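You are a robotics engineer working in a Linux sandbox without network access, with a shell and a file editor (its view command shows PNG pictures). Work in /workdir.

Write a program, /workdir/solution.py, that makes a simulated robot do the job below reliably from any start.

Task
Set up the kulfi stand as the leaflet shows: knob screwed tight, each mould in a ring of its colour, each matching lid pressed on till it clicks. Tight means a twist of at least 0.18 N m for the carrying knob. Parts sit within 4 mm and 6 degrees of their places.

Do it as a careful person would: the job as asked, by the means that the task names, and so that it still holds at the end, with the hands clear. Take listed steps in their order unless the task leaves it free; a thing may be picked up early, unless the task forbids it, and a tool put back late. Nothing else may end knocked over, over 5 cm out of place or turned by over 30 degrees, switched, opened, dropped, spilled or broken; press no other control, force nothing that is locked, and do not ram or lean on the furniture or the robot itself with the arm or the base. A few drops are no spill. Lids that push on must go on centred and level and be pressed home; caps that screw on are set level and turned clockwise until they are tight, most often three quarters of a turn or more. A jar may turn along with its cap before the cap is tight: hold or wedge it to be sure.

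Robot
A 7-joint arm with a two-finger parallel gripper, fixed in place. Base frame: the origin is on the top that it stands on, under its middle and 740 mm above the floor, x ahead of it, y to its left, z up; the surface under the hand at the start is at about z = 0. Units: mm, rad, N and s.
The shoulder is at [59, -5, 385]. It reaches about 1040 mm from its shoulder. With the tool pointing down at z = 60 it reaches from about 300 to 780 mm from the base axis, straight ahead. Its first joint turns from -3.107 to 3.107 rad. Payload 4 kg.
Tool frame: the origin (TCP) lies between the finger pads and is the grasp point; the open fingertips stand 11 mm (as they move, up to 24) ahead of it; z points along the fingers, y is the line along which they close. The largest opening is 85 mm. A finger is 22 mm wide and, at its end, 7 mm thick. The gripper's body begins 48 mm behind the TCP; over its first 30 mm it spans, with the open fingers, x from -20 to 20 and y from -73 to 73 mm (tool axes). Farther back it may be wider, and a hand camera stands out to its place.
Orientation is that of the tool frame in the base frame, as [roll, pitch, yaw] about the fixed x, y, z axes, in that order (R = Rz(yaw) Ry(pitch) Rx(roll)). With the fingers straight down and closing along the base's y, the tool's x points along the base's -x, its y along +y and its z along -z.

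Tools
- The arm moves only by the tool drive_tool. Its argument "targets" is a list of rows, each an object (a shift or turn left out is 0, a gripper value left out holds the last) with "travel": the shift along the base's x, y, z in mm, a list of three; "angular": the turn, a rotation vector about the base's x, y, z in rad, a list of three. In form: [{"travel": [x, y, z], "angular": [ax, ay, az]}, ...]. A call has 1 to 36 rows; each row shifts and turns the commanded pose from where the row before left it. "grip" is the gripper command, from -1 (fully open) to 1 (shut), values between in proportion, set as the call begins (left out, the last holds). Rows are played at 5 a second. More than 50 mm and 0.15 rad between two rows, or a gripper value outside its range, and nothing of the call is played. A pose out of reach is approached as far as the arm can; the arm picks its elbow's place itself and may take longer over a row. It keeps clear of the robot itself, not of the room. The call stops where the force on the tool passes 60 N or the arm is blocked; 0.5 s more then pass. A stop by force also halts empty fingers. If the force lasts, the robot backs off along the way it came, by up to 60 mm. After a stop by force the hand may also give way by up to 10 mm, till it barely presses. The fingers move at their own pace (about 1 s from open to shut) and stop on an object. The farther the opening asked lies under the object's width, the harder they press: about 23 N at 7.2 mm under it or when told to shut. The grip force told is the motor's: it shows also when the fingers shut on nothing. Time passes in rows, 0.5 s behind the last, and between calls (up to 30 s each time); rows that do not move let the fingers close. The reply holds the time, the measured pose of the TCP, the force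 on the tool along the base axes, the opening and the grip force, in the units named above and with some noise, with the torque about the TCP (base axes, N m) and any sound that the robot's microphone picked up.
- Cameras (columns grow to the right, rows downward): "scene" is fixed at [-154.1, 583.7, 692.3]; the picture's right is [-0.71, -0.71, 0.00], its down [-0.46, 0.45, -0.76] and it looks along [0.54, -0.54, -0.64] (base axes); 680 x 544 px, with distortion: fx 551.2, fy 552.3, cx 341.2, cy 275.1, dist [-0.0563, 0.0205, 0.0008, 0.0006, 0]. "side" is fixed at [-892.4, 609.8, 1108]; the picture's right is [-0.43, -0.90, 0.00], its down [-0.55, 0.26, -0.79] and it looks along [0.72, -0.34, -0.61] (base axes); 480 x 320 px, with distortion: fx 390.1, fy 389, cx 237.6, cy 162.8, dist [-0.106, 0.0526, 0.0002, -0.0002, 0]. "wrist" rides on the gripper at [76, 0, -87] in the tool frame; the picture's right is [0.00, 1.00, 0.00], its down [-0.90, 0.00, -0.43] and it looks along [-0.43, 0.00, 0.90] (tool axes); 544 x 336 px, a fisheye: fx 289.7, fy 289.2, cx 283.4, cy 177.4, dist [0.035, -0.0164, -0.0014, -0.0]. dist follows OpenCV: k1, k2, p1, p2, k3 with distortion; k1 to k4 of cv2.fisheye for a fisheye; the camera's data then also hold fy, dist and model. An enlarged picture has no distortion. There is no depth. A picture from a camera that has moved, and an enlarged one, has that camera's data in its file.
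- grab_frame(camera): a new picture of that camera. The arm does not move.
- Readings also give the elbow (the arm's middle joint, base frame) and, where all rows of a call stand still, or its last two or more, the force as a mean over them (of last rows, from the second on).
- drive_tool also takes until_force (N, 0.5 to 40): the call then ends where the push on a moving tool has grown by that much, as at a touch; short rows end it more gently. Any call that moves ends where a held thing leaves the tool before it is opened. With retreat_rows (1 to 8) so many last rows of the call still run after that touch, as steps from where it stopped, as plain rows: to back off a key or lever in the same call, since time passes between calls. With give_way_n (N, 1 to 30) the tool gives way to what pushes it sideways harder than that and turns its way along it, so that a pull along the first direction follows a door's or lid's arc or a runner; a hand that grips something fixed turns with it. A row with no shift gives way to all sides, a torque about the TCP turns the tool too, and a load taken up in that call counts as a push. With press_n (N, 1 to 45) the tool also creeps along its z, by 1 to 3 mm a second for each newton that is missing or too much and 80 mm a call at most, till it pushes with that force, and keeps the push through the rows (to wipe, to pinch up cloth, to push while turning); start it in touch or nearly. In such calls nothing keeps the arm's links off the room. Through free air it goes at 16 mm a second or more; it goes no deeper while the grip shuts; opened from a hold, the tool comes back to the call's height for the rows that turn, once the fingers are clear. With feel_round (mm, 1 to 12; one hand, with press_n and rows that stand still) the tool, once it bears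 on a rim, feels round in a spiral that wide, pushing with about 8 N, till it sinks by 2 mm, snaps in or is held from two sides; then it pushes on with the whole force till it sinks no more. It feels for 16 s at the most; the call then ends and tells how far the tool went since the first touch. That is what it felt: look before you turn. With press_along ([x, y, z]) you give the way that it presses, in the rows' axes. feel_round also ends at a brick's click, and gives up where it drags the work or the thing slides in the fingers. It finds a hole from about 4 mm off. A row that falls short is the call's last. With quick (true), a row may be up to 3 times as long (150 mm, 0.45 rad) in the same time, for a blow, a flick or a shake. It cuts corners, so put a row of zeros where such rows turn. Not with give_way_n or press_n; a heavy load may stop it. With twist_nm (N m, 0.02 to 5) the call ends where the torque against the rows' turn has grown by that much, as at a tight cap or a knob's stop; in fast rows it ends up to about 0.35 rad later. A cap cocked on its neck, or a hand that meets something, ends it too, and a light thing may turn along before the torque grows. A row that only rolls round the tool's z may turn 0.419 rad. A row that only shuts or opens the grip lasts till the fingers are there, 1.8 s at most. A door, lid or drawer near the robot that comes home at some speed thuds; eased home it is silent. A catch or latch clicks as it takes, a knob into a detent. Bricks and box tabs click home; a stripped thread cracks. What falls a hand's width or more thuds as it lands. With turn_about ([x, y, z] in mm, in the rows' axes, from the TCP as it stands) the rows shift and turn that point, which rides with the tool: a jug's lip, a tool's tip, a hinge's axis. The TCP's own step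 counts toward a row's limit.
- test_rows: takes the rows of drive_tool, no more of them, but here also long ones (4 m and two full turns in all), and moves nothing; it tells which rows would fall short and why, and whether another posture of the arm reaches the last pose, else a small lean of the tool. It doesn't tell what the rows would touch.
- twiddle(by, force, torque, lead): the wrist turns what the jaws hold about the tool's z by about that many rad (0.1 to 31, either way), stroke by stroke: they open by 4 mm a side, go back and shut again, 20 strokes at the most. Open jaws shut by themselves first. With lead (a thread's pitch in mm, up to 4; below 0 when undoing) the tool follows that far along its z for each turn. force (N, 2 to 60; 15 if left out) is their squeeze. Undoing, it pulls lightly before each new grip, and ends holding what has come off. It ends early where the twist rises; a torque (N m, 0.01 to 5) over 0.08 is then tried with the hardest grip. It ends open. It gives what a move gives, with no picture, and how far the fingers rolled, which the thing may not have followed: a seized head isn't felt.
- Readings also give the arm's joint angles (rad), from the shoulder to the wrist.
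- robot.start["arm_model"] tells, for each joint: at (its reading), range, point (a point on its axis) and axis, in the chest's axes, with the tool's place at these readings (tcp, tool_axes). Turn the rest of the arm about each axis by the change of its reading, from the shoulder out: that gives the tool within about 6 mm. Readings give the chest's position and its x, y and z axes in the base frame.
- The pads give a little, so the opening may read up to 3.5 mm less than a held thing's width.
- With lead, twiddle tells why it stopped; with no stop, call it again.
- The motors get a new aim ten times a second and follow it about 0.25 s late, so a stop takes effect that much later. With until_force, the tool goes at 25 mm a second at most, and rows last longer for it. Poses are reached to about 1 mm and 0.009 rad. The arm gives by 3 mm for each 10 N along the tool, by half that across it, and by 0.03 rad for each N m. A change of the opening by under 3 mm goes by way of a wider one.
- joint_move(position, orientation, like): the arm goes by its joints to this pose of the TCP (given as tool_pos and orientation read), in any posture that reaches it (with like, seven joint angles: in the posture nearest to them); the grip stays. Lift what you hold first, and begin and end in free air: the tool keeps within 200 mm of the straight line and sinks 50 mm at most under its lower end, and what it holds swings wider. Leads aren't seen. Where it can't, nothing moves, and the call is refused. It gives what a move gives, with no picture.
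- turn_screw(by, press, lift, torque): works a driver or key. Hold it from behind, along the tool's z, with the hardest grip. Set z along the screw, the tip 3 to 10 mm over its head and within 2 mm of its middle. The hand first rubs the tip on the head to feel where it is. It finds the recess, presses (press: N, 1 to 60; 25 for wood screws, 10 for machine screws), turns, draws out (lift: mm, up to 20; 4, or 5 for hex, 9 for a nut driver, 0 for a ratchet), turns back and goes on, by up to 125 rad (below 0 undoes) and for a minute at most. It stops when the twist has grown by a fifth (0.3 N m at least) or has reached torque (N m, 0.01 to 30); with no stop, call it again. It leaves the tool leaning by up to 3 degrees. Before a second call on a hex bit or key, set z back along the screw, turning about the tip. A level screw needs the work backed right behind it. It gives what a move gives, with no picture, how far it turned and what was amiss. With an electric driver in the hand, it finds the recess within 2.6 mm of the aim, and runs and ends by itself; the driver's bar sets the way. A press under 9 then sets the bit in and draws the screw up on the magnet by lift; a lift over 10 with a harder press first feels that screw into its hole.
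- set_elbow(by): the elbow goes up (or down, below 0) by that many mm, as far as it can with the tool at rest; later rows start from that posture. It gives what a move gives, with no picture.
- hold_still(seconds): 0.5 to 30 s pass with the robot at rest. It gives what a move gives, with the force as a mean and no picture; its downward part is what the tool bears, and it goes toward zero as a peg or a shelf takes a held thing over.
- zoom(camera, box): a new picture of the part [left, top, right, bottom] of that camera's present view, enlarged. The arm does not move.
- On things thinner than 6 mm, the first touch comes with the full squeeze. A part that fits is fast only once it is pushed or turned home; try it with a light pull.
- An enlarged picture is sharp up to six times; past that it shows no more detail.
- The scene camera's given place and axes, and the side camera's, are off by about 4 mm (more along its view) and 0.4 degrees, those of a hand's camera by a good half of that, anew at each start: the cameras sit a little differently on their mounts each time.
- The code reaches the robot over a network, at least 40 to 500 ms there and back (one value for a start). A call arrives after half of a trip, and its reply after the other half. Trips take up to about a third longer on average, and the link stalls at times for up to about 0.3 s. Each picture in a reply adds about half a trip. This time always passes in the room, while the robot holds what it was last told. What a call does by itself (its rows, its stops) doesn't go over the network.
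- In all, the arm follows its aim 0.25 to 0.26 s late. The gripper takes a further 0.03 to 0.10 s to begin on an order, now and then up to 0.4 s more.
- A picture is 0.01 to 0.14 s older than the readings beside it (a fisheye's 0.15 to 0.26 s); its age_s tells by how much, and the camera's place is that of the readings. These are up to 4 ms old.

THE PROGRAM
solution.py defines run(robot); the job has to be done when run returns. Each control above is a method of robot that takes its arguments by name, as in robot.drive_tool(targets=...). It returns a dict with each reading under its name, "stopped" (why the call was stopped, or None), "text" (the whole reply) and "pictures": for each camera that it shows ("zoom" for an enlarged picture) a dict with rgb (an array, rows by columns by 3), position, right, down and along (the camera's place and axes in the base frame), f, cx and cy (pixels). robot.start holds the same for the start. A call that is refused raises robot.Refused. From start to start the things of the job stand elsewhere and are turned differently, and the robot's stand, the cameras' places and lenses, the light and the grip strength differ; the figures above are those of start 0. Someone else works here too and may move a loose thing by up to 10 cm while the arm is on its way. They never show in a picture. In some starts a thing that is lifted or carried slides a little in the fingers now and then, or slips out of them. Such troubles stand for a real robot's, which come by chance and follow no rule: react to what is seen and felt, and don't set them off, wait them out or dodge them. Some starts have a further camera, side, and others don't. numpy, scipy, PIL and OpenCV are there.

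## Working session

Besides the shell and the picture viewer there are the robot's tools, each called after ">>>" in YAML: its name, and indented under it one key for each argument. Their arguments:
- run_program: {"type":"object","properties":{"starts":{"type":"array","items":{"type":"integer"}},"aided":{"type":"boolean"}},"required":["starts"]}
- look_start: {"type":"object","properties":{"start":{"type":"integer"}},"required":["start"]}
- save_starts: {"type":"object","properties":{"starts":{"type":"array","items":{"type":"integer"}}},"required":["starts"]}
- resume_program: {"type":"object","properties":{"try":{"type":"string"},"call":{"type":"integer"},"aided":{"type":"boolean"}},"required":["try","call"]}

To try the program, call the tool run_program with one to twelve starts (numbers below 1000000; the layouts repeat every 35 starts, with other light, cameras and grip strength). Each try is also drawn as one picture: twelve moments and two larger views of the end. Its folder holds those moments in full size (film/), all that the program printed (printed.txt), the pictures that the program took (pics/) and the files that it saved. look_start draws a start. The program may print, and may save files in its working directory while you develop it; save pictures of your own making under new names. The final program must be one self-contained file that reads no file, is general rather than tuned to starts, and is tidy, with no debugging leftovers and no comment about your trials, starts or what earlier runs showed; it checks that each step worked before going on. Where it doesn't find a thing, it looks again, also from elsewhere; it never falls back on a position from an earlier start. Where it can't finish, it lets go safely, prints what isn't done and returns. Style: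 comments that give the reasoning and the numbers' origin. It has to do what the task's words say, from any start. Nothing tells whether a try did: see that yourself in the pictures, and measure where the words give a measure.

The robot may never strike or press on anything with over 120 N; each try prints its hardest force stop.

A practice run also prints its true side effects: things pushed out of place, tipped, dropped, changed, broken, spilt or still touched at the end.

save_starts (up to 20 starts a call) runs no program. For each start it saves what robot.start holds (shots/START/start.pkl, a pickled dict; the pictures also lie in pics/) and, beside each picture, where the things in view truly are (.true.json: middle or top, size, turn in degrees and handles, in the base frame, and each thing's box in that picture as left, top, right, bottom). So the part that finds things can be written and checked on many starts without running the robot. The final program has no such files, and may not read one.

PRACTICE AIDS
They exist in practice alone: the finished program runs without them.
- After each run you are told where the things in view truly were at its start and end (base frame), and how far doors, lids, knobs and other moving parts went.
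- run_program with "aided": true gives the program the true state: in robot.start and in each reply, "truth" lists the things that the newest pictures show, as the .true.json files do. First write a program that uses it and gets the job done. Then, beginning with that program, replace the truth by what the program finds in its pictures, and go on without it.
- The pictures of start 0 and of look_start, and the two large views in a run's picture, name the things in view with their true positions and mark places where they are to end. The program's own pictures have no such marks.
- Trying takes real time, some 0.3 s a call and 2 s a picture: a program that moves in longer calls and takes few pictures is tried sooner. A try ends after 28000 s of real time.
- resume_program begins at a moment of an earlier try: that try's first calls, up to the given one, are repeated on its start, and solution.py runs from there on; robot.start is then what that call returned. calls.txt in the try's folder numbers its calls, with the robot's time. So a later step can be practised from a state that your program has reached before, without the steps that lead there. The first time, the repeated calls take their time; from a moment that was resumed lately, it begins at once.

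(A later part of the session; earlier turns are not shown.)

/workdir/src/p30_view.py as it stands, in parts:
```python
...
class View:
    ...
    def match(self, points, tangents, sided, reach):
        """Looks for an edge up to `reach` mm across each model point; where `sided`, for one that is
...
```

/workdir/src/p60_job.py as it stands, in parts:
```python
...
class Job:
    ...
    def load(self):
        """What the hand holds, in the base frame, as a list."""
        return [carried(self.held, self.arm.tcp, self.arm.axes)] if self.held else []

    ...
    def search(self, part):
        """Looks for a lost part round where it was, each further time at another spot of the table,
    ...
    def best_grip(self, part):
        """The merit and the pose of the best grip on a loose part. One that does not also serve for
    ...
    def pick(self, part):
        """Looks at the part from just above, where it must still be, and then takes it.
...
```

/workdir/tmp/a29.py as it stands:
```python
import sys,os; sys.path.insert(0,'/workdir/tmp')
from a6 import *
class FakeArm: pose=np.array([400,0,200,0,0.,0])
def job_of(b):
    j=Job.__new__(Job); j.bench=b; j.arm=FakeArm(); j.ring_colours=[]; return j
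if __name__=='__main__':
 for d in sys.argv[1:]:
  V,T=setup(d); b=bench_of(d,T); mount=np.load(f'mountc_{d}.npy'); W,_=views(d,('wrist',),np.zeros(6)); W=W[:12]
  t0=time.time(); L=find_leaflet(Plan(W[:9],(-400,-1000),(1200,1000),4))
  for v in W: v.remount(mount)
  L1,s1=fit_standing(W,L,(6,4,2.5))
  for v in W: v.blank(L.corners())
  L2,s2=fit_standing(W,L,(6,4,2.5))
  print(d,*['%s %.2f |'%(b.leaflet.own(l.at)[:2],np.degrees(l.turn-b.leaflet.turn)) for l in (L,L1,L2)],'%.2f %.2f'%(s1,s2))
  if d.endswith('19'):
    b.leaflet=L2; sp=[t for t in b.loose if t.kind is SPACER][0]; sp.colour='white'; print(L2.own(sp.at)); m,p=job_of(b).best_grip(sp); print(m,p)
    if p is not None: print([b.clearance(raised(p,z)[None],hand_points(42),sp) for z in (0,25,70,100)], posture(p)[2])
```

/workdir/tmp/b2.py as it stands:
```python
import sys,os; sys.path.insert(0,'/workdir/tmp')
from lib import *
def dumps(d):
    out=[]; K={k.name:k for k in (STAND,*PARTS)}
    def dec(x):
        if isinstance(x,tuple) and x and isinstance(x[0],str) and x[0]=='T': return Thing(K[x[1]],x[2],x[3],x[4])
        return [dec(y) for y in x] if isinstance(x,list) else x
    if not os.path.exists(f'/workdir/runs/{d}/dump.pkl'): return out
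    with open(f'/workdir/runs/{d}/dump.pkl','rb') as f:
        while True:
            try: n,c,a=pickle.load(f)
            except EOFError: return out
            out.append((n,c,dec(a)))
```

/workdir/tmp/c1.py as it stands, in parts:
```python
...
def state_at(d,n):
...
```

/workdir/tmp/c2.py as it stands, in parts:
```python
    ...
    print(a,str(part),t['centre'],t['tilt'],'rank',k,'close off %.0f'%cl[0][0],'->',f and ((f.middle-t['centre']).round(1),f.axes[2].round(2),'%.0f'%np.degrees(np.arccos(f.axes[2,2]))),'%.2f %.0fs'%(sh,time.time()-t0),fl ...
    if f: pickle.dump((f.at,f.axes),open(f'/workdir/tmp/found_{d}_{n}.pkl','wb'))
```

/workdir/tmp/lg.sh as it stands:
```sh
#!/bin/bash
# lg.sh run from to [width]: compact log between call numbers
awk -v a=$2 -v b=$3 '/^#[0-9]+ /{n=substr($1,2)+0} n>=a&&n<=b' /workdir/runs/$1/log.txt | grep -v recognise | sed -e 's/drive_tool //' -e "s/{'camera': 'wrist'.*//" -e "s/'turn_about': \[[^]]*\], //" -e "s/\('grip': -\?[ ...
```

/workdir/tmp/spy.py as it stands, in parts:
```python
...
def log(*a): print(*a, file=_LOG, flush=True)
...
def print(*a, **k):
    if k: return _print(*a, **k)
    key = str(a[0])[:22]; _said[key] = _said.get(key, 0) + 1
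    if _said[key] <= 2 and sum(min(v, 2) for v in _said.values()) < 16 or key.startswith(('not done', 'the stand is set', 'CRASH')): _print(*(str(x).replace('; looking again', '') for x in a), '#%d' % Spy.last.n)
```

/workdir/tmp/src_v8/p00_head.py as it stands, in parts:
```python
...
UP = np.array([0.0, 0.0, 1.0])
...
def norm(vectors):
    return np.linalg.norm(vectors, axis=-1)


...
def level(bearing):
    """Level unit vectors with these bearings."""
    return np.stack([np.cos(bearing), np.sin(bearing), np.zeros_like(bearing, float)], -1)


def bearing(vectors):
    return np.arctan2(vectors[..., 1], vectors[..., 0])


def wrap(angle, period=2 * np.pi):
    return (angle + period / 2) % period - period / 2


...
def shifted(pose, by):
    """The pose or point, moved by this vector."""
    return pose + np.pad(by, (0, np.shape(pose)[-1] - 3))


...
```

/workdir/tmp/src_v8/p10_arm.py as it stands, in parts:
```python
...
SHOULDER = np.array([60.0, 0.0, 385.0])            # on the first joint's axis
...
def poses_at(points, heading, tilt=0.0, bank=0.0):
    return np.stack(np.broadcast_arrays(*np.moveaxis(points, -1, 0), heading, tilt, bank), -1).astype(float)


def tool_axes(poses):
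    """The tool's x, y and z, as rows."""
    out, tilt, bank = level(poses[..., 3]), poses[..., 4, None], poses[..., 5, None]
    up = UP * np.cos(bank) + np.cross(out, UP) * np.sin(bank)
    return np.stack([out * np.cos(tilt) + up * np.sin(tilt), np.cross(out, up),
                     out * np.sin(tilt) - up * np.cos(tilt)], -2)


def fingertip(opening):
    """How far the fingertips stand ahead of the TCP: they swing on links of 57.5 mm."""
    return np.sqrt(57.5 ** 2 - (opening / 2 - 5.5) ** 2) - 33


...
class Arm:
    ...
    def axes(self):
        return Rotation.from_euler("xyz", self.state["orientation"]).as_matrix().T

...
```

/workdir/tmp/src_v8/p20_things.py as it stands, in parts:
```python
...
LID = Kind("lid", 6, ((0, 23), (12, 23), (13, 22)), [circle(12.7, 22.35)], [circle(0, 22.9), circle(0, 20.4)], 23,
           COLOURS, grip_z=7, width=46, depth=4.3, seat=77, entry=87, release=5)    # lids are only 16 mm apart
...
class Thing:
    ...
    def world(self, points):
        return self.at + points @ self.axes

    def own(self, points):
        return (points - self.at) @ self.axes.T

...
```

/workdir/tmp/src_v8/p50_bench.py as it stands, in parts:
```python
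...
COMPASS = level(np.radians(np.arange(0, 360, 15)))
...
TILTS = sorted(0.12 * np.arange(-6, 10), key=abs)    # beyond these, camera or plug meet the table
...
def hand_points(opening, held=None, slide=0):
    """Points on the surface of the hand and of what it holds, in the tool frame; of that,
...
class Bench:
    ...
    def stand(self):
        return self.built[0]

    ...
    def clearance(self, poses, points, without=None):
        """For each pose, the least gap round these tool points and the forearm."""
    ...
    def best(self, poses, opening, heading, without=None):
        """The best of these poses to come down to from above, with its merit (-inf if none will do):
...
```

```bash
cd /workdir && tmp/lg.sh 037_start50 326 378 190 | grep -v -E "seen|stand \[" | cut -c1-190; echo; tmp/lg.sh 037_start35 294 322 190 | grep -v -E "seen|stand \["
```

```text
#326 {until_force: 6, n: 4, d: [-1.3, -2.9, -31.9]} t 559.7 [520.7, 586.9, 107.3] F [0.3, -0.7, 0.3] Mz 0.01 w 58.3  
#327 {until_force: 6, n: 1, d: [-0.2, 0.1, -23.0]} t 561.2 [520.5, 588.4, 83.6] F [0.3, -0.1, 0.8] Mz -0.01 w 58.3  
#328 {grip: 1.0, n: 1, } t 563.1 [521.0, 588.2, 86.4] F [-0.4, -1.3, 3.1] Mz -0.03 w 42.2  
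#329 {n: 3, d: [0.0, 0.0, 18.0]} t 564.2 [520.1, 586.5, 101.6] F [-0.6, -0.3, 0.1] Mz 0.0 w 41.2  
place pink mould [394.98 250.45   7.  ] merit 20.7 [396.42 250.14  93.26   1.56  -0.     0.  ]
#330 {n: 19, d: [-123.7, -336.4, 88.7]} t 569.3 [395.8, 249.3, 190.5] F [0.5, 0.4, 0.2] Mz 0.01 w 41.2  
#331 zoom 
   held pink mould moved [-14.83   1.14  -1.38] axis [0.19 0.01 0.02] 0.58 err [6.5, -7.7, 1.9]
place pink mould [396.03 250.62   7.  ] merit 17.8 [397.08 249.35  93.07   2.08   0.19   0.  ]
#332 {n: 8, d: [1.3, 0.0, -0.4]} t 573.0 [398.5, 249.7, 190.2] F [-0.7, 0.0, -0.4] Mz 0.03 w 41.2  
#333 zoom 
   held pink mould moved [20.68 -4.3   1.41] axis [-0.25  0.02 -0.01] 0.62 err [1.5, 3.5, 1.3]
place pink mould [395.68 250.32   7.  ] merit 23.3 [400.26 249.3   93.51   1.56  -0.06   0.  ]
#334 {n: 8, d: [1.8, -0.4, 0.3]} t 576.8 [399.9, 249.7, 191.5] F [0.3, 0.2, 0.6] Mz 0.0 w 41.2  
#335 zoom 
   held pink mould moved [-0.43 -0.4  -0.  ] axis [ 0.01  0.   -0.  ] 0.56 err [2.9, 3.5, 1.0]
TROUBLE the pink mould is not to be made out in the hand
#336 {until_force: 10, n: 1, d: [0.0, 0.0, 1.0]} t 578.6 [399.9, 249.7, 192.5] F [-0.3, -0.4, -0.1] Mz -0.01 w 41.2  
place pink mould [395.68 250.32   7.  ] merit 22.3 [392.51 246.87  93.51  -0.54  -0.06   0.  ]
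#337 {n: 19, d: [-7.4, -2.8, -2.0]} t 583.1 [391.8, 246.8, 190.7] F [0.8, -0.3, 0.7] Mz 0.05 w 40.8  
#338 zoom 
   held pink mould moved [ 0.53 -3.72 -0.34] axis [0.02 0.05 0.  ] 0.77 err [3.1, -1.3, 2.3]
#339 {until_force: 6, n: 6, d: [-2.2, -2.2, -52.5]} t 587.6 [388.8, 244.1, 138.1] F [-0.3, -0.6, -0.3] Mz -0.04 w 40.8  
#340 {n: 1, d: [0.9, 0.3, 0.1]} t 588.4 [390.4, 244.8, 138.4] F [0.1, 0.9, 0.1] Mz -0.03 w 40.8  
#341 {n: 1, d: [-0.3, -0.2, -0.1]} t 589.2 [390.3, 244.8, 138.5] F [-0.8, -0.9, -0.7] Mz 0.01 w 40.8  
#342 {until_force: 4, n: 3, d: [0.0, 0.0, -51.3]} t 591.7 [392.8, 245.6, 98.6] F [3.0, 2.5, 0.3] Mz -0.01 w 40.4 stopped in row 3: the force on the tool changed by as much as was asked; the 
   peck at 5.4
#343 {n: 1, d: [0.0, 0.0, 5.0]} t 592.5 [392.2, 245.4, 103.0] F [1.4, 2.6, -0.1] Mz 0.0 w 40.4  
#344 {n: 1, d: [-0.7, -0.9, -0.0]} t 593.3 [392.1, 245.0, 103.2] F [2.8, 4.2, -0.4] Mz 0.0 w 40.4  
#345 {n: 1, d: [-0.8, -0.8, -0.2]} t 594.1 [391.3, 244.2, 103.8] F [4.2, 4.3, -0.1] Mz 0.01 w 40.4  
#346 {until_force: 4, n: 1, d: [0.0, 0.0, -16.6]} t 595.4 [393.0, 245.0, 96.5] F [0.9, 1.3, -0.1] Mz -0.03 w 40.1 stopped in row 1: the force on the tool changed by as much as was asked; the
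   peck at 3.3
#347 {n: 1, d: [0.0, 0.0, 5.0]} t 596.1 [392.4, 244.7, 101.4] F [-0.3, 0.0, -0.9] Mz 0.02 w 40.1  
#348 {n: 1, d: [-4.0, -0.7, -0.1]} t 596.9 [391.0, 245.2, 103.1] F [4.1, 1.3, 0.1] Mz -0.04 w 40.1  
#349 {n: 1, d: [-3.8, -1.3, -1.4]} t 597.6 [389.5, 245.3, 103.2] F [6.7, 2.7, 1.2] Mz -0.05 w 40.1  
#350 {n: 1, d: [-3.1, -1.7, -1.5]} t 598.4 [386.2, 243.9, 102.3] F [6.4, 2.8, 2.9] Mz 0.02 w 40.1  
#351 {n: 1, d: [-0.7, -0.7, -0.9]} t 599.2 [384.9, 242.9, 101.6] F [5.3, 4.4, 3.6] Mz -0.04 w 40.1  
#352 {until_force: 4, n: 1, d: [0.0, 0.0, -14.4]} t 600.3 [385.9, 243.7, 96.4] F [0.3, 0.1, 0.8] Mz -0.01 w 40.1 stopped in row 1: the force on the tool changed by as much as was asked; the 
   peck at 3.2
#353 {n: 1, d: [0.0, 0.0, 5.0]} t 601.1 [385.5, 243.5, 100.9] F [-0.4, 1.3, 0.0] Mz 0.05 w 40.1  
#354 {n: 1, d: [1.8, 0.6, -0.3]} t 601.9 [388.3, 244.3, 101.0] F [0.2, -0.6, -0.9] Mz 0.01 w 40.1  
#355 {until_force: 4, n: 1, d: [0.0, 0.0, -13.8]} t 603.0 [387.2, 244.8, 97.1] F [-0.2, 0.3, 0.4] Mz 0.03 w 39.8 stopped in row 1: the force on the tool changed by as much as was asked; the 
   peck at 3.9
#356 {n: 1, d: [0.0, 0.0, 5.0]} t 603.7 [388.3, 244.1, 102.2] F [-0.6, -0.2, 0.2] Mz 0.01 w 39.8  
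#357 {n: 1, d: [-1.7, -2.3, -0.3]} t 604.5 [386.7, 242.7, 102.2] F [0.9, 0.9, 0.8] Mz -0.02 w 39.8  
#358 {n: 1, d: [-0.5, -1.4, -0.3]} t 605.3 [385.8, 242.6, 102.6] F [1.6, 2.8, 1.0] Mz 0.04 w 39.8  
#359 {n: 1, d: [-0.0, -1.6, -0.6]} t 606.1 [385.8, 242.4, 102.6] F [0.4, 4.8, 0.2] Mz 0.01 w 39.8  
#360 {n: 1, d: [-0.1, -1.7, -0.6]} t 606.8 [387.1, 241.0, 102.8] F [2.4, 6.1, 2.3] Mz 0.09 w 39.8  
#361 {n: 1, d: [-1.1, -1.0, -0.8]} t 607.6 [387.2, 240.8, 102.3] F [1.6, 6.9, 2.9] Mz 0.04 w 39.8  
#362 {until_force: 4, n: 1, d: [0.0, 0.0, -15.1]} t 608.9 [387.2, 241.6, 95.6] F [-0.2, 0.5, 0.3] Mz 0.02 w 39.8 stopped in row 1: the force on the tool changed by as much as was asked; the 
   peck at 2.4
#363 {n: 1, d: [0.0, 0.0, 5.0]} t 609.6 [387.0, 241.0, 100.5] F [-0.3, -0.5, 0.0] Mz -0.01 w 39.8  
#364 {n: 1, d: [-1.5, 1.3, -0.5]} t 610.4 [385.9, 242.9, 99.3] F [-0.3, -0.6, -1.0] Mz 0.01 w 39.8  
#365 {n: 1, d: [-0.7, 0.0, 0.4]} t 611.2 [385.7, 242.6, 100.2] F [-0.3, 0.7, 0.2] Mz 0.02 w 39.8  
#366 {n: 1, d: [-0.6, 0.1, -0.3]} t 611.9 [385.4, 242.8, 100.2] F [1.4, -0.4, 0.3] Mz -0.01 w 39.8  
#367 {until_force: 4, n: 1, d: [0.0, 0.0, -13.0]} t 613.1 [386.0, 243.3, 96.3] F [2.4, 0.4, 0.4] Mz 0.05 w 39.8 stopped in row 1: the force on the tool changed by as much as was asked; the c
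   peck at 3.1
#368 {n: 1, d: [0.0, 0.0, 5.0]} t 613.8 [385.4, 243.3, 100.0] F [2.1, -1.2, -0.2] Mz -0.02 w 39.8  
#369 {n: 1, d: [0.6, -2.7, -0.5]} t 614.6 [385.3, 241.8, 100.8] F [2.5, 1.5, -0.5] Mz 0.03 w 39.8  
#370 {n: 1, d: [0.7, -2.0, -1.1]} t 615.4 [386.2, 241.2, 100.8] F [1.9, 3.5, 0.6] Mz -0.01 w 39.8  
#371 {n: 1, d: [0.1, -1.8, -1.1]} t 616.2 [386.1, 240.7, 100.5] F [2.4, 6.1, 1.7] Mz -0.02 w 39.8  
#372 {n: 1, d: [0.1, -1.9, -1.0]} t 616.9 [386.3, 240.1, 100.3] F [1.7, 6.4, 2.0] Mz 0.01 w 39.8  
#373 {n: 1, d: [-0.0, -1.7, -0.9]} t 617.7 [387.4, 239.4, 100.1] F [2.1, 7.9, 4.0] Mz 0.02 w 39.8  
#374 {until_force: 4, n: 1, d: [0.0, 0.0, -12.9]} t 618.9 [388.0, 239.9, 95.3] F [0.4, 0.9, 1.0] Mz 0.02 w 39.8 stopped in row 1: the force on the tool changed by as much as was asked; the c
   inserted 3.2 
TROUBLE the pink mould did not go home
#375 {until_force: 10, n: 4, d: [0.0, 0.0, 84.7]} t 622.9 [387.9, 240.1, 180.0] F [0.2, -0.3, -0.3] Mz -0.03 w 39.8  
place pink mould [396.32 250.23   7.  ] merit 15.9 [405.12 250.6   93.17   1.95  -0.05   0.  ]
#376 {n: 22, d: [17.2, 10.5, 10.2]} t 628.0 [405.1, 251.2, 189.4] F [0.4, -0.5, -0.5] Mz -0.01 w 38.8  
#377 zoom 
   held pink mould moved [-0.08  4.33  0.05] axis [-0.04 -0.02  0.  ] 0.66 err [-1.3, 1.8, 1.0]
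#378 {until_force: 6, n: 6, d: [-10.9, -3.3, -51.1]} t 632.8 [395.5, 247.9, 137.8] F [0.6, -1.1, 0.4] Mz 0.0 w 38.8  

#294 grab_frame 
#295 {until_force: 6, n: 5, d: [-0.5, -0.4, -88.3]} t 545.2 [456.2, 192.5, 37.0] F [-0.2, 0.0, 0.1] Mz 0.0 w 64.4  
#296 {until_force: 6, n: 1, d: [-0.6, 0.1, -12.5]} t 546.2 [455.5, 192.0, 24.3] F [0.2, 0.7, -0.1] Mz 0.01 w 64.4  
#297 {grip: 1.0, n: 1, } t 547.9 [455.6, 192.2, 24.7] F [-0.8, 0.4, 0.6] Mz -0.02 w 45.8  
#298 {n: 3, d: [0.0, 0.0, 18.0]} t 549.1 [457.0, 192.8, 42.6] F [-0.3, 0.6, -0.1] Mz 0.01 w 45.8  
place pink lid [375.1  113.78  77.  ] merit 16.4 [375.24 113.38 101.7   -1.22   0.     0.  ]
#299 {n: 9, d: [-90.2, -55.9, 128.1]} t 551.7 [365.5, 136.9, 170.4] F [-0.6, 0.4, -0.5] Mz 0.0 w 45.8  
#300 zoom 
   held pink lid moved [-0.32 -0.3   0.01] axis [-0.01 -0.    0.  ] 1.00 err [-0.5, 0.9, 0.2]
   fitted pink mould [ 1.47 -0.46 -0.  ] [-0.01  0.01] 0.60 err [1.6, -0.1, -0.0]
#301 {until_force: 6, n: 7, d: [11.4, -23.6, -55.7]} t 557.0 [377.5, 113.5, 113.6] F [0.2, 0.0, -0.6] Mz -0.03 w 45.8  
#302 {n: 1, d: [-0.5, -0.1, 0.8]} t 557.8 [377.7, 113.9, 116.0] F [0.5, -0.3, 0.0] Mz -0.01 w 45.8  
#303 {n: 1, d: [-0.7, -0.4, -0.9]} t 558.5 [376.3, 113.6, 114.6] F [0.3, 0.4, -0.2] Mz -0.01 w 45.8  
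#304 {n: 1, d: [0.3, -0.2, 0.1]} t 559.3 [376.6, 112.1, 116.0] F [1.1, 0.5, 0.2] Mz -0.02 w 45.8  
#305 {n: 1, d: [0.1, 0.8, -0.9]} t 560.0 [375.6, 112.6, 115.6] F [0.4, -0.4, -0.4] Mz -0.01 w 45.8  
#306 {n: 1, d: [0.8, 0.5, -0.6]} t 560.8 [376.8, 113.8, 114.4] F [-0.4, 0.0, 0.4] Mz 0.03 w 45.8  
#307 {until_force: 4, n: 1, d: [0.0, 0.0, -18.7]} t 561.8 [376.6, 113.7, 111.6] F [-0.3, -1.1, 1.2] Mz 0.01 w 45.8 stopped in row 1: the force on the tool changed by as much as was asked; th
   feel at 9.9
#308 {press_n: 10, feel_round: 4, press_along: [0, 0, -1], n: 3, } t 579.0 [372.8, 115.1, 109.9] F [-0.1, -5.6, 8.2] Mz 0.08 w 45.2  {the tool went since the first touch: [-3.7, 1.3, -1.2]}
   inserted 8.2 
TROUBLE the pink lid did not go home
#309 {until_force: 10, n: 3, d: [0.0, 0.0, 70.1]} t 582.4 [373.1, 116.9, 177.1] F [1.3, -0.3, 0.0] Mz 0.01 w 45.2  
place pink lid [342.48  -5.8   77.  ] merit 15.4 [342.42  -6.85 101.71  -1.33  -0.01   0.  ]
#310 {n: 8, d: [-36.6, -99.5, -6.4]} t 584.9 [335.7, 17.9, 171.4] F [0.4, -0.6, -0.1] Mz -0.01 w 45.2  
#311 zoom 
   held pink lid moved [-0.48  0.1  -0.02] axis [ 0.02 -0.01  0.  ] 0.90 err [-0.5, 1.3, -0.8]
   fitted pink mould [ 0.2   0.55 -0.  ] [0.01 0.  ] 0.73 err [1.0, -0.5, -0.0]
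#312 {until_force: 6, n: 7, d: [7.4, -24.8, -56.7]} t 590.1 [343.6, -7.3, 115.1] F [-0.2, -0.6, 0.0] Mz 0.01 w 45.2  
#313 {n: 1, d: [-0.3, 0.3, -0.3]} t 590.8 [343.8, -7.3, 113.8] F [-0.6, 0.5, -0.5] Mz 0.0 w 45.2  
#314 {n: 1, d: [-0.5, 0.3, 0.6]} t 591.6 [342.8, -6.9, 115.2] F [0.1, 0.0, -0.3] Mz -0.01 w 45.2  
#315 {until_force: 4, n: 1, d: [0.0, 0.0, -19.5]} t 592.6 [343.0, -6.4, 110.3] F [-0.3, 0.2, -0.6] Mz -0.01 w 45.2 stopped in row 1: the force on the tool changed by as much as was asked; th
   feel at 8.6
#316 {press_n: 10, feel_round: 4, press_along: [0, 0, -1], n: 3, } t 595.1 [343.2, -6.7, 100.9] F [0.3, -0.7, 1.9] Mz -0.03 w 45.2 stopped in row 3: it sank and bears again, or is held from 
   inserted -0.8 snap
#317 {grip: -0.19, n: 1, } t 596.1 [343.1, -6.6, 100.8] F [0.0, -1.0, 0.2] Mz 0.06 w 51.5  
#318 {n: 5, d: [0.0, 0.0, 64.2]} t 597.6 [343.8, -6.1, 166.1] F [-0.7, -0.9, -0.7] Mz 0.0 w 51.5  
#319 zoom 
   fitted pink lid [-0.51  0.79  1.25] [-0.01 -0.  ] 0.90 err [-0.1, -0.3, 0.8]
   done pink lid clicked True truth ([-0.1, -0.3, 0.8], {centre: [342.0, -5.0, 84.0], yaw: -23.0, tilt: 0, foot_top_z: [77.0, 90.0]})
#320 {n: 6, d: [14.4, 60.1, 68.9]} t 599.9 [356.2, 53.2, 235.0] F [0.6, 0.0, -0.8] Mz 0.02 w 51.5  
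#321 zoom 
#322 {n: 18, d: [2.0, 0.8, -40.0]} t 604.3 [359.3, 54.9, 193.7] F [-0.6, -0.9, 0.4] Mz -0.03 w 51.5  
```

```bash
cd /workdir && tmp/lg.sh 037_start50 320 326 190 | cut -c1-190; cat > tmp/c18.py <<'E'
import re,glob,numpy as np,collections
R=collections.defaultdict(list)
for f in sorted(glob.glob('/workdir/runs/03[0-7]_*/log.txt')):
    kind=None; w=None; z=0
    for l in open(f):
        if l.startswith('pick '): kind=[k for k in ('spacer','rack','knob','mould','lid') if k in l[:24]][0]; w=None
        m=re.match(r"(#\d+) drive_tool \{'grip': 1.0.* w (\S+) q",l)
        if m and kind and w is None: w=float(m.group(2)); n=m.group(1)
        m=re.match(r"   held .*\] (\d\.\d\d) err (\[.*\])",l)
        if m and kind and w: R[kind].append((w,float(m.group(1)),np.linalg.norm(eval(m.group(2))),f.split('/')[3]+n)); kind=None
for k,v in R.items():
    w=np.array([x[0] for x in v]); med=np.median(w); print(k,len(v),np.quantile(w,[0,.02,.25,.5,.75,.98,1]).round(1),'share',np.quantile([x[1] for x in v],[0,.02,.1,.5]).round(2))
    print('   ',[(x[0],x[1],round(float(x[2]),1),x[3][1:].replace('_start',':')) for x in sorted(v) if abs(x[0]-med)>1.2][-14:])
E
python3 tmp/c18.py
```

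```text
#320 {n: 5, d: [0.0, 0.0, 72.4]} t 547.8 [393.5, 354.8, 162.2] F [0.0, -0.4, 0.1] Mz 0.01 w 48.2  
#321 zoom 
   stand [364.39 304.38   0.  ] -0.3 0.71 truth [-0.6, 0.4, -0.5, -0.3]
   fitted yellow mould [-0.01 -0.04  0.7 ] [0.01 0.  ] 0.91 err [-0.1, 1.5, 0.7]
   done yellow mould clicked False truth ([-0.1, 1.5, 0.7], {centre: [396.0, 356.0, 47.0], yaw: 114.0, tilt: 0, foot_top_z: [7.0, 87.0]})
#322 {grip: -0.36, n: 1, } t 549.6 [393.5, 354.8, 162.0] F [-0.6, 0.2, 0.5] Mz -0.01 w 58.3  
pick pink mould [521.36 590.34   0.  ] merit -13.2 [521.05 588.1   84.3    3.     0.    -0.3 ]
#323 {n: 21, d: [127.5, 233.3, -22.7]} t 554.9 [522.1, 589.8, 139.0] F [0.3, 0.7, 1.0] Mz -0.01 w 58.3  
#324 set_elbow {by: 300} t 557.3 [521.8, 589.9, 139.4] F [0.5, 0.0, 0.1] Mz -0.01 w 58.3  {out of reach, approached as far as the arm can: row 1}
#325 grab_frame 
   seen pink mould [520.85 589.24   0.  ] shift 1.2 err [-0.2, 0.2, 0.0]
#326 {until_force: 6, n: 4, d: [-1.3, -2.9, -31.9]} t 559.7 [520.7, 586.9, 107.3] F [0.3, -0.7, 0.3] Mz 0.01 w 58.3  
spacer 47 [23.1 23.1 23.4 23.6 23.8 24.2 24.2] share [0.69 0.72 0.79 0.86]
    []
rack 49 [25.3 25.5 25.7 25.9 26.1 26.3 26.4] share [0.39 0.41 0.65 0.73]
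    []
knob 45 [29.  29.1 29.5 29.8 30.1 30.3 30.3] share [0.81 0.84 0.86 0.93]
    []
mould 268 [38.1 38.3 38.8 39.2 39.5 40.  42.6] share [0.58 0.7  0.78 0.85]
    [(42.2, 0.58, 10.3, '37:50#328'), (42.6, 0.64, 7.3, '34:50#247')]
lid 253 [44.9 45.1 45.5 45.7 46.  46.3 46.4] share [0.35 0.78 0.92 0.98]
    []
```

```bash
cd /workdir/tmp && cat c1.py c3.py a6.py | cut -c1-260; ls found_*; cat c9.py c11.py | cut -c1-250
```

```text
# rebuilds the job as it was at a search, without loading pictures
import sys; sys.path.insert(0,'/workdir/tmp')
from b2 import *
from a29 import job_of
def state_at(d,n):
    L=open(f'/workdir/runs/{d}/log.txt').read(); D={c:a for _,c,a in dumps(d)}; part,spot,others,places=D[n]
    m=re.search(r'^leaflet \[(.*?)\] (\S+)',L,re.M); leaf=Leaflet(Leaflet.KIND,np.array(m[1].split(),float),rot(np.radians(float(m[2]))*UP).T)
    st=others[0]; b=Bench(leaf,st); b.built=[t for t in others if norm((t.at-st.at)[:2])<75 and (t is st or t.at[2]>3)]; b.loose=[t for t in others if t not in b.built]
    m=re.search(r'^found \d+ \d+ (.*)',L,re.M); b.walls=[(level(np.radians(w[0])),w[1],w[2]) for w in eval(m[1])]
    m=re.search(r'calibrate \[(.*?)\] \[(.*?)\] (0\.[789]|1)',L); mount=np.r_[np.array(m[1].split(),float)[3:],np.array(m[2].split(),float)/1000]
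    rc=['']*6; R=st.world(RINGS)
    for t in [t for t in b.built if t.kind is MOULD]+[p for p in places if p.kind is MOULD]:
        k=np.argmin(norm((R-t.at)[:,:2])); rc[k]=rc[(k+3)%6]=t.colour
    if rc.count('')==2: rc=[c or [x for x in COLOURS if x not in rc][0] for c in rc]
    homes=[t.at for t in things(calls(d)[0][2]['truth'])]
    return dict(bench=b,part=part,mount=mount,rc=rc,homes=homes)
if __name__=='__main__':
  for d,n in (('033_start31',346),('033_start20',277),('033_start12',191),('033_start12',352),('033_start7',182)):
    s=state_at(d,n); b=s['bench']; print(d,n,str(s['part']),s['rc'],'stand',b.stand.at,[ (str(t),b.stand.own(t.at).round().tolist()) for t in b.built[3:]])
  print([c for _,c,a in dumps('033_start3')])
import sys; sys.path.insert(0,'/workdir/tmp')
from a6 import *
from PIL import Image
def mount_of(d):
    m=re.search(r'calibrate \[(.*?)\] \[(.*?)\] (0\.[789]|1)',open(f'/workdir/runs/{d}/log.txt').read()); return np.r_[np.array(m[1].split(),float)[3:],np.array(m[2].split(),float)/1000]
def ta(st): return np.array(st['tool_pos']),Rotation.from_euler('xyz',st['orientation']).as_matrix().T
def vat(C,n,mount):
    st=next(C[k][2] for k in range(n,-1,-1) if 'tool_pos' in C[k][2]); p=pic(C[n][2]); v=View(p,mount,(*ta(st),st['opening'])); v.rgb=p['rgb']; return v
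if __name__=='__main__':
  d='034_start45'; C=calls(d); M=mount_of(d); rack=[t for t in things(C[0][2]['truth']) if t.kind is RACK][0]
  held=in_hand(rack,*ta(C[51][2])); ims=[]
  for n in (55,58):
    v=vat(C,n,M); t=[t for t in C[n][2]['truth'] if t['name']=='ring rack'][0]; th=carried(held,*v.hand[:2]); ax=v.hand[1]
    R=[]
    for tw in np.arange(0,2*np.pi,.3):
        g=Thing(RACK,np.zeros(3),rot(np.radians(t['yaw'])*UP).T).moved(0,np.radians(t['tilt'])*level(tw)); g=g.moved(t['centre']-g.middle)
        R.append(fit_free([v],g,(2,1.5,1,.7))[::-1])
    s,g=best_of(R); print(n,'%.2f'%s,'middle',g.middle-t['centre'],'pivot moved',(g.world(UP*20)-th.world(UP*20))@ax.T,'rot',Rotation.from_matrix(g.axes.T@th.axes).as_rotvec()@ax.T,'axis',g.axes[2]@ax.T,held.axes[2])
    t0=time.time(); f,s=fit_held(v,th); print('   fit_held %.2f'%s,'pivot moved',(f.world(UP*20)-th.world(UP*20))@ax.T,'rot',Rotation.from_matrix(f.axes.T@th.axes).as_rotvec()@ax.T,'%.0fs'%(time.time()-t0))
    if n==55: ims=[draw(v,[g]),draw(v,[f])]
  Image.fromarray(np.hstack(ims)).save('v.png')
import sys; sys.path.insert(0,'/workdir/tmp')
from lib import *
def bench_of(d,T):
    L=open(f'/workdir/runs/{d}/log.txt').read()
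    m=re.search(r'^leaflet \[(.*?)\] (\S+)',L,re.M)
    leaf=Leaflet(Leaflet.KIND,np.array(m[1].split(),float),rot(np.radians(float(m[2]))*UP).T)
    th=things(T); b=Bench(leaf,th[0]); b.loose=th[1:]
    m=re.search(r'^found \d+ \d+ (.*)',L,re.M); b.walls=[(level(np.radians(w[0])),w[1],w[2] if len(w)>2 else 9999) for w in eval(m[1])]
    return b
if __name__=='__main__':
    d='026_start10'; C=calls(d); b=bench_of(d,C[0][2]['truth'])
    rack=[t for t in b.loose if t.kind is RACK][0]; b.loose.remove(rack)
    for dy in (0,-10,-25):
      for h in (1.55,0.5):
        r=rack.moved([0,dy,0]); pose=np.array([-8.9,264.9+dy,34,h,-0.12]); held=in_hand(r,pose[:3],tool_axes(pose))
        t=time.time()
        try: print(np.array(b.route(raised(pose,18),np.array([216,186,138,1.54,-.12]),hand_points(26,held))).round(1).tolist())
        except Trouble as e: print(e)
        print(time.time()-t)
found_031_start5_396.pkl
found_033_start12_191.pkl
found_033_start12_352.pkl
found_033_start20_277.pkl
found_033_start20_297.pkl
found_033_start31_346.pkl
found_033_start31_60.pkl
found_033_start3_194.pkl
found_033_start3_532.pkl
found_033_start7_182.pkl
found_033_start7_96.pkl
from c7 import *
# fits the mast, its flange, the foot and the column
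def cyl(z0,z1,r): return Kind('x',1,((0,r),(z1-z0,r)),[],[],r)
def overlay(v,P,sc=1.2):
    im=v.rgb.astype(float); im=np.clip(255*(im/np.percentile(im,90))**.5,0,255).astype(np.uint8); im=cv2.resize(im,None,fx=sc,fy=sc,interpolation=cv2.INTER_CUBIC); P=P[(P-v.eye)@v.axes[2]>10]
    for u in v.project(P): cv2.circle(im,tuple(int(x) for x in np.round(((u+.5)*sc-.5)*16)),16,(0,255,255),-1,cv2.LINE_AA,4)
    return im
ims=[]
for d,tg in (('034_start45',[-40,160,150]),('034_start67',[-40,160,150]),('034_start69',[0,0,50])):
    C=calls(d); M=mount_of(d); Z=[i for i,c in enumerate(C[:75]) if c[0]=='grab_frame']; W=[vat(C,n,M) for n in Z]
    W=sorted(W,key=lambda v:norm((v.project(np.array([tg],float))[0]-v.c)/[1.7,1]))[:2]
    for v in W:
        P=[np.linspace(a,b,int(norm(a-b)/8)+2) for a,b in box_edges([-100,-135,68],[120,217,101])]
        for f,r,h in (((0,0,0),135,68),((60,0,101),60,350),((-40,160,101),40,800)):
            t=Thing(cyl(0,h,r),np.array(f,float)); t.kind.face.extend([circle(0,r),circle(h,r)]); P.append(t.world(t.edges(v.eye)[0]))
        ims.append(overlay(v,np.concatenate(P)))
Image.fromarray(np.vstack([np.hstack(ims[k:k+2]) for k in (0,2,4)])).save('v.png')
from c3 import *
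import types
for d,n in (('034_start45',55),('034_start45',58),('034_start50',58),('030_start28',83),('030_start28',103),('030_start29',None)):
    C=calls(d); L=open(f'/workdir/runs/{d}/log.txt').read()
    if n is None: n=int(re.findall(r'^#(\d+) zoom',L[:L.index('held rack')],re.M)[-1])
    M=mount_of(d) if d>'031' else np.load(f'mountc_{d}.npy')
    g=max(k for k in range(n) if C[k][1].get('grip')==1.0); T=next(C[k][2]['truth'] for k in range(g,0,-1) if any(t['name']=='ring rack' for t in C[k][2].get('truth') or []))
    rack=[t for t in things(T) if t.kind is RACK][0]; v=vat(C,n,M); th=carried(in_hand(rack,*ta(C[g][2])),*v.hand[:2]); t=[t for t in C[n][2]['truth'] if t['name']=='ring rack'][0]
    t0=time.time(); f,s=fit_held(v,th); print(d,n,'%.2f'%s,'err',f.middle-t['centre'],'tilt %.1f'%np.degrees(np.arccos(f.axes[2,2])),t['tilt'],'turn err %.1f'%np.degrees(wrap(f.turn-np.radians(t['yaw']),SIXTH)),'%.0fs'%(time.time()-t0),flush=True)
```

```bash
cd /workdir && cat > tmp/c19.py <<'E'
import re,glob,numpy as np
N=0
for f in sorted(glob.glob('/workdir/runs/0[23]*_start*/log.txt')):
    d=f.split('/')[3]
    if d<'029' or d[:3] in('035','036'): continue
    N+=1; st=None; pick=None
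    for l in open(f):
        m=re.match(r'   stand \[(.*?)\]',l)
        if m: st=np.array(m[1].split(),float)
        if l.startswith('pick '): pick=l
        if l.startswith('#') and 'held thing left' in l:
            p=np.array(eval(re.search(r't \S+ (\[.*?\])',l)[1])); a=np.array(re.search(r'\[(.*?)\]',pick)[1].split(),float)
            print(d,l.split()[0],pick[5:18].split('[')[0],'from stand %.0f, from pick %.0f, z %.0f'%(np.hypot(*(p-st)[:2]),np.hypot(*(p-a)[:2]),p[2]))
print(N)
E
python3 tmp/c19.py
```

```text
030_start25 #54 rack  from stand 170, from pick 83, z 141
030_start28 #452 pink lid  from stand 327, from pick 33, z 174
030_start30 #255 yellow mould  from stand 159, from pick 198, z 159
031_start14 #376 green lid  from stand 53, from pick 341, z 175
031_start5 #388 yellow lid  from stand 85, from pick 149, z 172
034_start50 #401 yellow lid  from stand 80, from pick 150, z 148
037_start36 #238 pink mould  from stand 118, from pick 174, z 164
037_start50 #54 rack  from stand 106, from pick 138, z 138
037_start68 #408 pink mould  from stand 140, from pick 174, z 190
60
```

```bash
cd /workdir/tmp && cat > d1.py <<'E'
from c1 import *
import pickle
CASES=(('033_start31',346),('033_start20',277),('033_start12',191),('033_start12',352),('033_start7',182),('033_start3',532))
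def case(d,n):
    s=state_at(d,n); b=s['bench']; at,axes=pickle.load(open(f'found_{d}_{n}.pkl','rb'))[:2]
    part=Thing(s['part'].kind,np.array(at),np.array(axes),s['part'].colour); b.loose.append(part)
    j=job_of(b); j.ring_colours=s['rc']; j.homes=s['homes']; return j,b,part
if __name__=='__main__':
  for d,n in CASES:
    try: j,b,part=case(d,n)
    except Exception as e: print(d,n,repr(e)); continue
    t0=time.time(); m,p=j.best_grip(part)
    print(d,n,part,'mid',b.stand.own(part.middle).round(),'axis',(part.axes[2]@b.stand.axes.T).round(2),'lowest %.0f'%part.lowest,'built',[(t.kind.name[0],*b.stand.own(t.at)[:2].round().astype(int).tolist()) for t in b.built[4:]],'grip',m,p,'%.0fs'%(time.time()-t0))
E
timeout 300 python3 d1.py
```

```text
033_start31 346 green mould mid [28. -2. 81.] axis [-0.09 -0.67  0.74] lowest 42 built [('m', 31, -54), ('m', -62, 0), ('m', 31, 54), ('m', 62, 0), ('m', -31, -54)] grip -14.23234158176075 [499.16 -73.12 113.62  -1.35  -0.72   0.  ] 0s
033_start20 277 yellow mould mid [ 17. -43.  69.] axis [-0.57  0.39  0.73] lowest 32 built [('m', -31, -54), ('m', -31, 54), ('m', 31, 54), ('m', 62, 0)] grip -inf None 1s
033_start12 191 green mould mid [-35.  19.  88.] axis [0.28 0.12 0.95] lowest 46 built [('m', -31, 54)] grip -inf None 1s
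033_start12 352 green mould mid [-28.  21.  87.] axis [0.14 0.12 0.98] lowest 46 built [('m', -31, 54), ('m', 62, 0), ('m', -31, -54), ('m', 31, -54), ('m', -62, 0)] grip -inf None 1s
033_start7 182 black knob mid [38. 49. 36.] axis [ 0.04 -0.02 -1.  ] lowest 7 built [] grip -inf None 6s
033_start3 532 pink lid mid [-10. -22.  73.] axis [ 0.37  0.87 -0.33] lowest 49 built [('m', 31, -53), ('m', 62, 0), ('m', -31, 54), ('m', -31, -54), ('m', 31, 53), ('m', -62, 0), ('l', 31, -53), ('l', -62, 0), ('l', 33, 54)] grip -inf None 0s
```

```bash
cd /workdir/tmp && cat > d2.py <<'E'
from d1 import *
def pinches(thing):
    kind, axis, ahead = thing.kind, thing.axes[2], bearing(thing.at - SHOULDER)
    across = level(bearing(axis) + np.pi / 2)
    lines = COMPASS @ [across, np.cross(axis, across), axis]
    lines = lines[np.abs(lines[:, 2]) < 0.65, None]
    headings = ahead + wrap(bearing(lines) - np.pi / 2 - ahead)
    for z in np.linspace(kind.height - 5, 5, kind.height // 12):
        width = 2 * np.interp(z, *np.transpose(kind.outline))
        for depth in (4,10):
            poses = poses_at(thing.world(z * UP), headings, TILTS, -np.arcsin(lines[..., 2])).reshape(-1, 6)
            poses[:, :3] += (depth - fingertip(width)) * tool_axes(poses)[:, 2]
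            yield z,depth,width, poses
    if kind is LID and abs(axis[2])<.65:
        lines=np.array([[axis],[-axis]]); headings = ahead + wrap(bearing(lines) - np.pi / 2 - ahead)
        for depth in (-18,-12):
            poses = poses_at(thing.middle, headings, TILTS, -np.arcsin(lines[..., 2])).reshape(-1, 6)
            poses[:, :3] += (depth - fingertip(13)) * tool_axes(poses)[:, 2]
            yield -1,depth,13, poses
for d,n in CASES:
    j,b,part=case(d,n); t0=time.time(); print(d,n,part)
    for z,depth,w,poses in pinches(part):
        pts=hand_points(w+8); z_=tool_axes(poses)[:,2]
        assert np.abs(tool_axes(poses)[:,1]@part.axes[2]).max()<.01 or z<0
        gap=np.min([b.clearance(shifted(poses,0*UP)-np.pad(k*z_,((0,0),(0,3))),pts) for k in (0,12)],0); ok=gap>0
        back=(poses-np.pad(25*z_,((0,0),(0,3))))[ok]
        m,p=b.best(back,w+8,0) if ok.any() else (-np.inf,None)
        print('   z %.0f d %d w %.0f best gap %.1f n %d/%d merit %.1f'%(z,depth,w,gap.max(),ok.sum(),len(ok),m),p if p is None else p[3:].round(2))
    print('   %.0fs'%(time.time()-t0))
E
timeout 300 python3 d2.py
```

```text
033_start31 346 green mouldTraceback (most recent call last):
  File "/workdir/tmp/d2.py", line 24, in <module>
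    assert np.abs(tool_axes(poses)[:,1]@part.axes[2]).max()<.01 or z<0
           ^^^^^^^^^^^^^^^^^^^^^^^^^^^^^^^^^^^^^^^^^^^^^^^^^^^^^^^^^^^
AssertionError
```

```bash
cd /workdir/tmp && sed -i 's/bearing(lines) - np.pi \/ 2/bearing(lines) + np.pi \/ 2/g' d2.py && timeout 300 python3 d2.py
```

```text
033_start31 346 green mould
   z 75 d 4 w 39 best gap 4.0 n 82/288 merit -17.9 [-1.03 -0.12  0.35]
   z 75 d 10 w 39 best gap 4.1 n 56/288 merit -18.9 [-1.03  0.    0.35]
   z 61 d 4 w 37 best gap 3.1 n 44/288 merit -26.8 [-0.8  0.   0.5]
   z 61 d 10 w 37 best gap 2.9 n 27/288 merit -33.3 [-0.8  0.   0.5]
   z 47 d 4 w 34 best gap -0.3 n 0/288 merit -inf None
   z 47 d 10 w 34 best gap -2.9 n 0/288 merit -inf None
   z 33 d 4 w 32 best gap -3.6 n 0/288 merit -inf None
   z 33 d 10 w 32 best gap -5.4 n 0/288 merit -inf None
   z 19 d 4 w 29 best gap -8.0 n 0/288 merit -inf None
   z 19 d 10 w 29 best gap -8.3 n 0/288 merit -inf None
   z 5 d 4 w 27 best gap -5.2 n 0/288 merit -inf None
   z 5 d 10 w 27 best gap -5.8 n 0/288 merit -inf None
   4s
033_start20 277 yellow mould
   z 75 d 4 w 39 best gap -2.7 n 0/288 merit -inf None
   z 75 d 10 w 39 best gap -6.2 n 0/288 merit -inf None
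   z 61 d 4 w 37 best gap -1.0 n 0/288 merit -inf None
   z 61 d 10 w 37 best gap -4.0 n 0/288 merit -inf None
   z 47 d 4 w 34 best gap 2.2 n 9/288 merit 1.8 [-0.86 -0.72 -0.  ]
   z 47 d 10 w 34 best gap 0.3 n 2/288 merit -24.2 [-0.67 -0.24 -0.18]
   z 33 d 4 w 32 best gap 3.0 n 26/288 merit 14.8 [-0.86 -0.12 -0.  ]
   z 33 d 10 w 32 best gap 2.3 n 10/288 merit 12.1 [-0.86  0.   -0.  ]
   z 19 d 4 w 29 best gap 0.0 n 2/288 merit 14.0 [-0.86  0.   -0.  ]
   z 19 d 10 w 29 best gap -3.1 n 0/288 merit -inf None
   z 5 d 4 w 27 best gap -2.9 n 0/288 merit -inf None
   z 5 d 10 w 27 best gap -3.4 n 0/288 merit -inf None
   4s
033_start12 191 green mould
   z 75 d 4 w 39 best gap 4.0 n 163/384 merit -7.2 [-0.1   0.   -0.15]
   z 75 d 10 w 39 best gap 4.1 n 139/384 merit -10.2 [-0.1   0.   -0.15]
   z 61 d 4 w 37 best gap 3.2 n 163/384 merit -17.2 [ 0.15  0.12 -0.08]
   z 61 d 10 w 37 best gap 3.1 n 149/384 merit -20.6 [-0.1   0.   -0.15]
   z 47 d 4 w 34 best gap 2.7 n 44/384 merit -1.9 [ 3.54 -0.36 -0.  ]
   z 47 d 10 w 34 best gap 0.9 n 9/384 merit -32.1 [-1.17  0.12 -0.31]
   z 33 d 4 w 32 best gap 3.0 n 7/384 merit -37.7 [0.65 0.72 0.08]
   z 33 d 10 w 32 best gap -0.8 n 0/384 merit -inf None
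   z 19 d 4 w 29 best gap 3.0 n 14/384 merit -28.3 [0.65 0.48 0.08]
   z 19 d 10 w 29 best gap -1.2 n 0/384 merit -inf None
   z 5 d 4 w 27 best gap -2.4 n 0/384 merit -inf None
   z 5 d 10 w 27 best gap -2.6 n 0/384 merit -inf None
   6s
033_start12 352 green mould
   z 75 d 4 w 39 best gap 4.0 n 157/384 merit -7.6 [-0.3   0.   -0.16]
   z 75 d 10 w 39 best gap 4.1 n 145/384 merit -10.1 [-0.3   0.   -0.16]
   z 61 d 4 w 37 best gap 3.2 n 146/384 merit -17.9 [-0.04  0.   -0.13]
   z 61 d 10 w 37 best gap 3.1 n 128/384 merit -21.7 [-0.04  0.12 -0.13]
   z 47 d 4 w 34 best gap 2.6 n 56/384 merit -23.6 [-0.04  0.   -0.13]
   z 47 d 10 w 34 best gap 2.0 n 12/384 merit -28.0 [-1.1   0.   -0.18]
   z 33 d 4 w 32 best gap -1.4 n 0/384 merit -inf None
   z 33 d 10 w 32 best gap -5.2 n 0/384 merit -inf None
   z 19 d 4 w 29 best gap -5.2 n 0/384 merit -inf None
   z 19 d 10 w 29 best gap -6.6 n 0/384 merit -inf None
   z 5 d 4 w 27 best gap -4.2 n 0/384 merit -inf None
   z 5 d 10 w 27 best gap -8.1 n 0/384 merit -inf None
   6s
033_start7 182 black knob
   z 52 d 4 w 30 best gap -3.4 n 0/384 merit -inf None
   z 52 d 10 w 30 best gap -3.0 n 0/384 merit -inf None
   z 36 d 4 w 21 best gap -2.8 n 0/384 merit -inf None
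   z 36 d 10 w 21 best gap -2.1 n 0/384 merit -inf None
   z 21 d 4 w 17 best gap -2.9 n 0/384 merit -inf None
   z 21 d 10 w 17 best gap -3.3 n 0/384 merit -inf None
   z 5 d 4 w 22 best gap 4.0 n 188/384 merit -2.7 [-0.14  0.   -0.  ]
   z 5 d 10 w 22 best gap -0.8 n 0/384 merit -inf None
   3s
033_start3 532 pink lid
   z 8 d 4 w 46 best gap -5.3 n 0/160 merit -inf None
   z 8 d 10 w 46 best gap -5.0 n 0/160 merit -inf None
   z -1 d -18 w 13 best gap -5.3 n 0/32 merit -inf None
   z -1 d -12 w 13 best gap -8.5 n 0/32 merit -inf None
   0s
```

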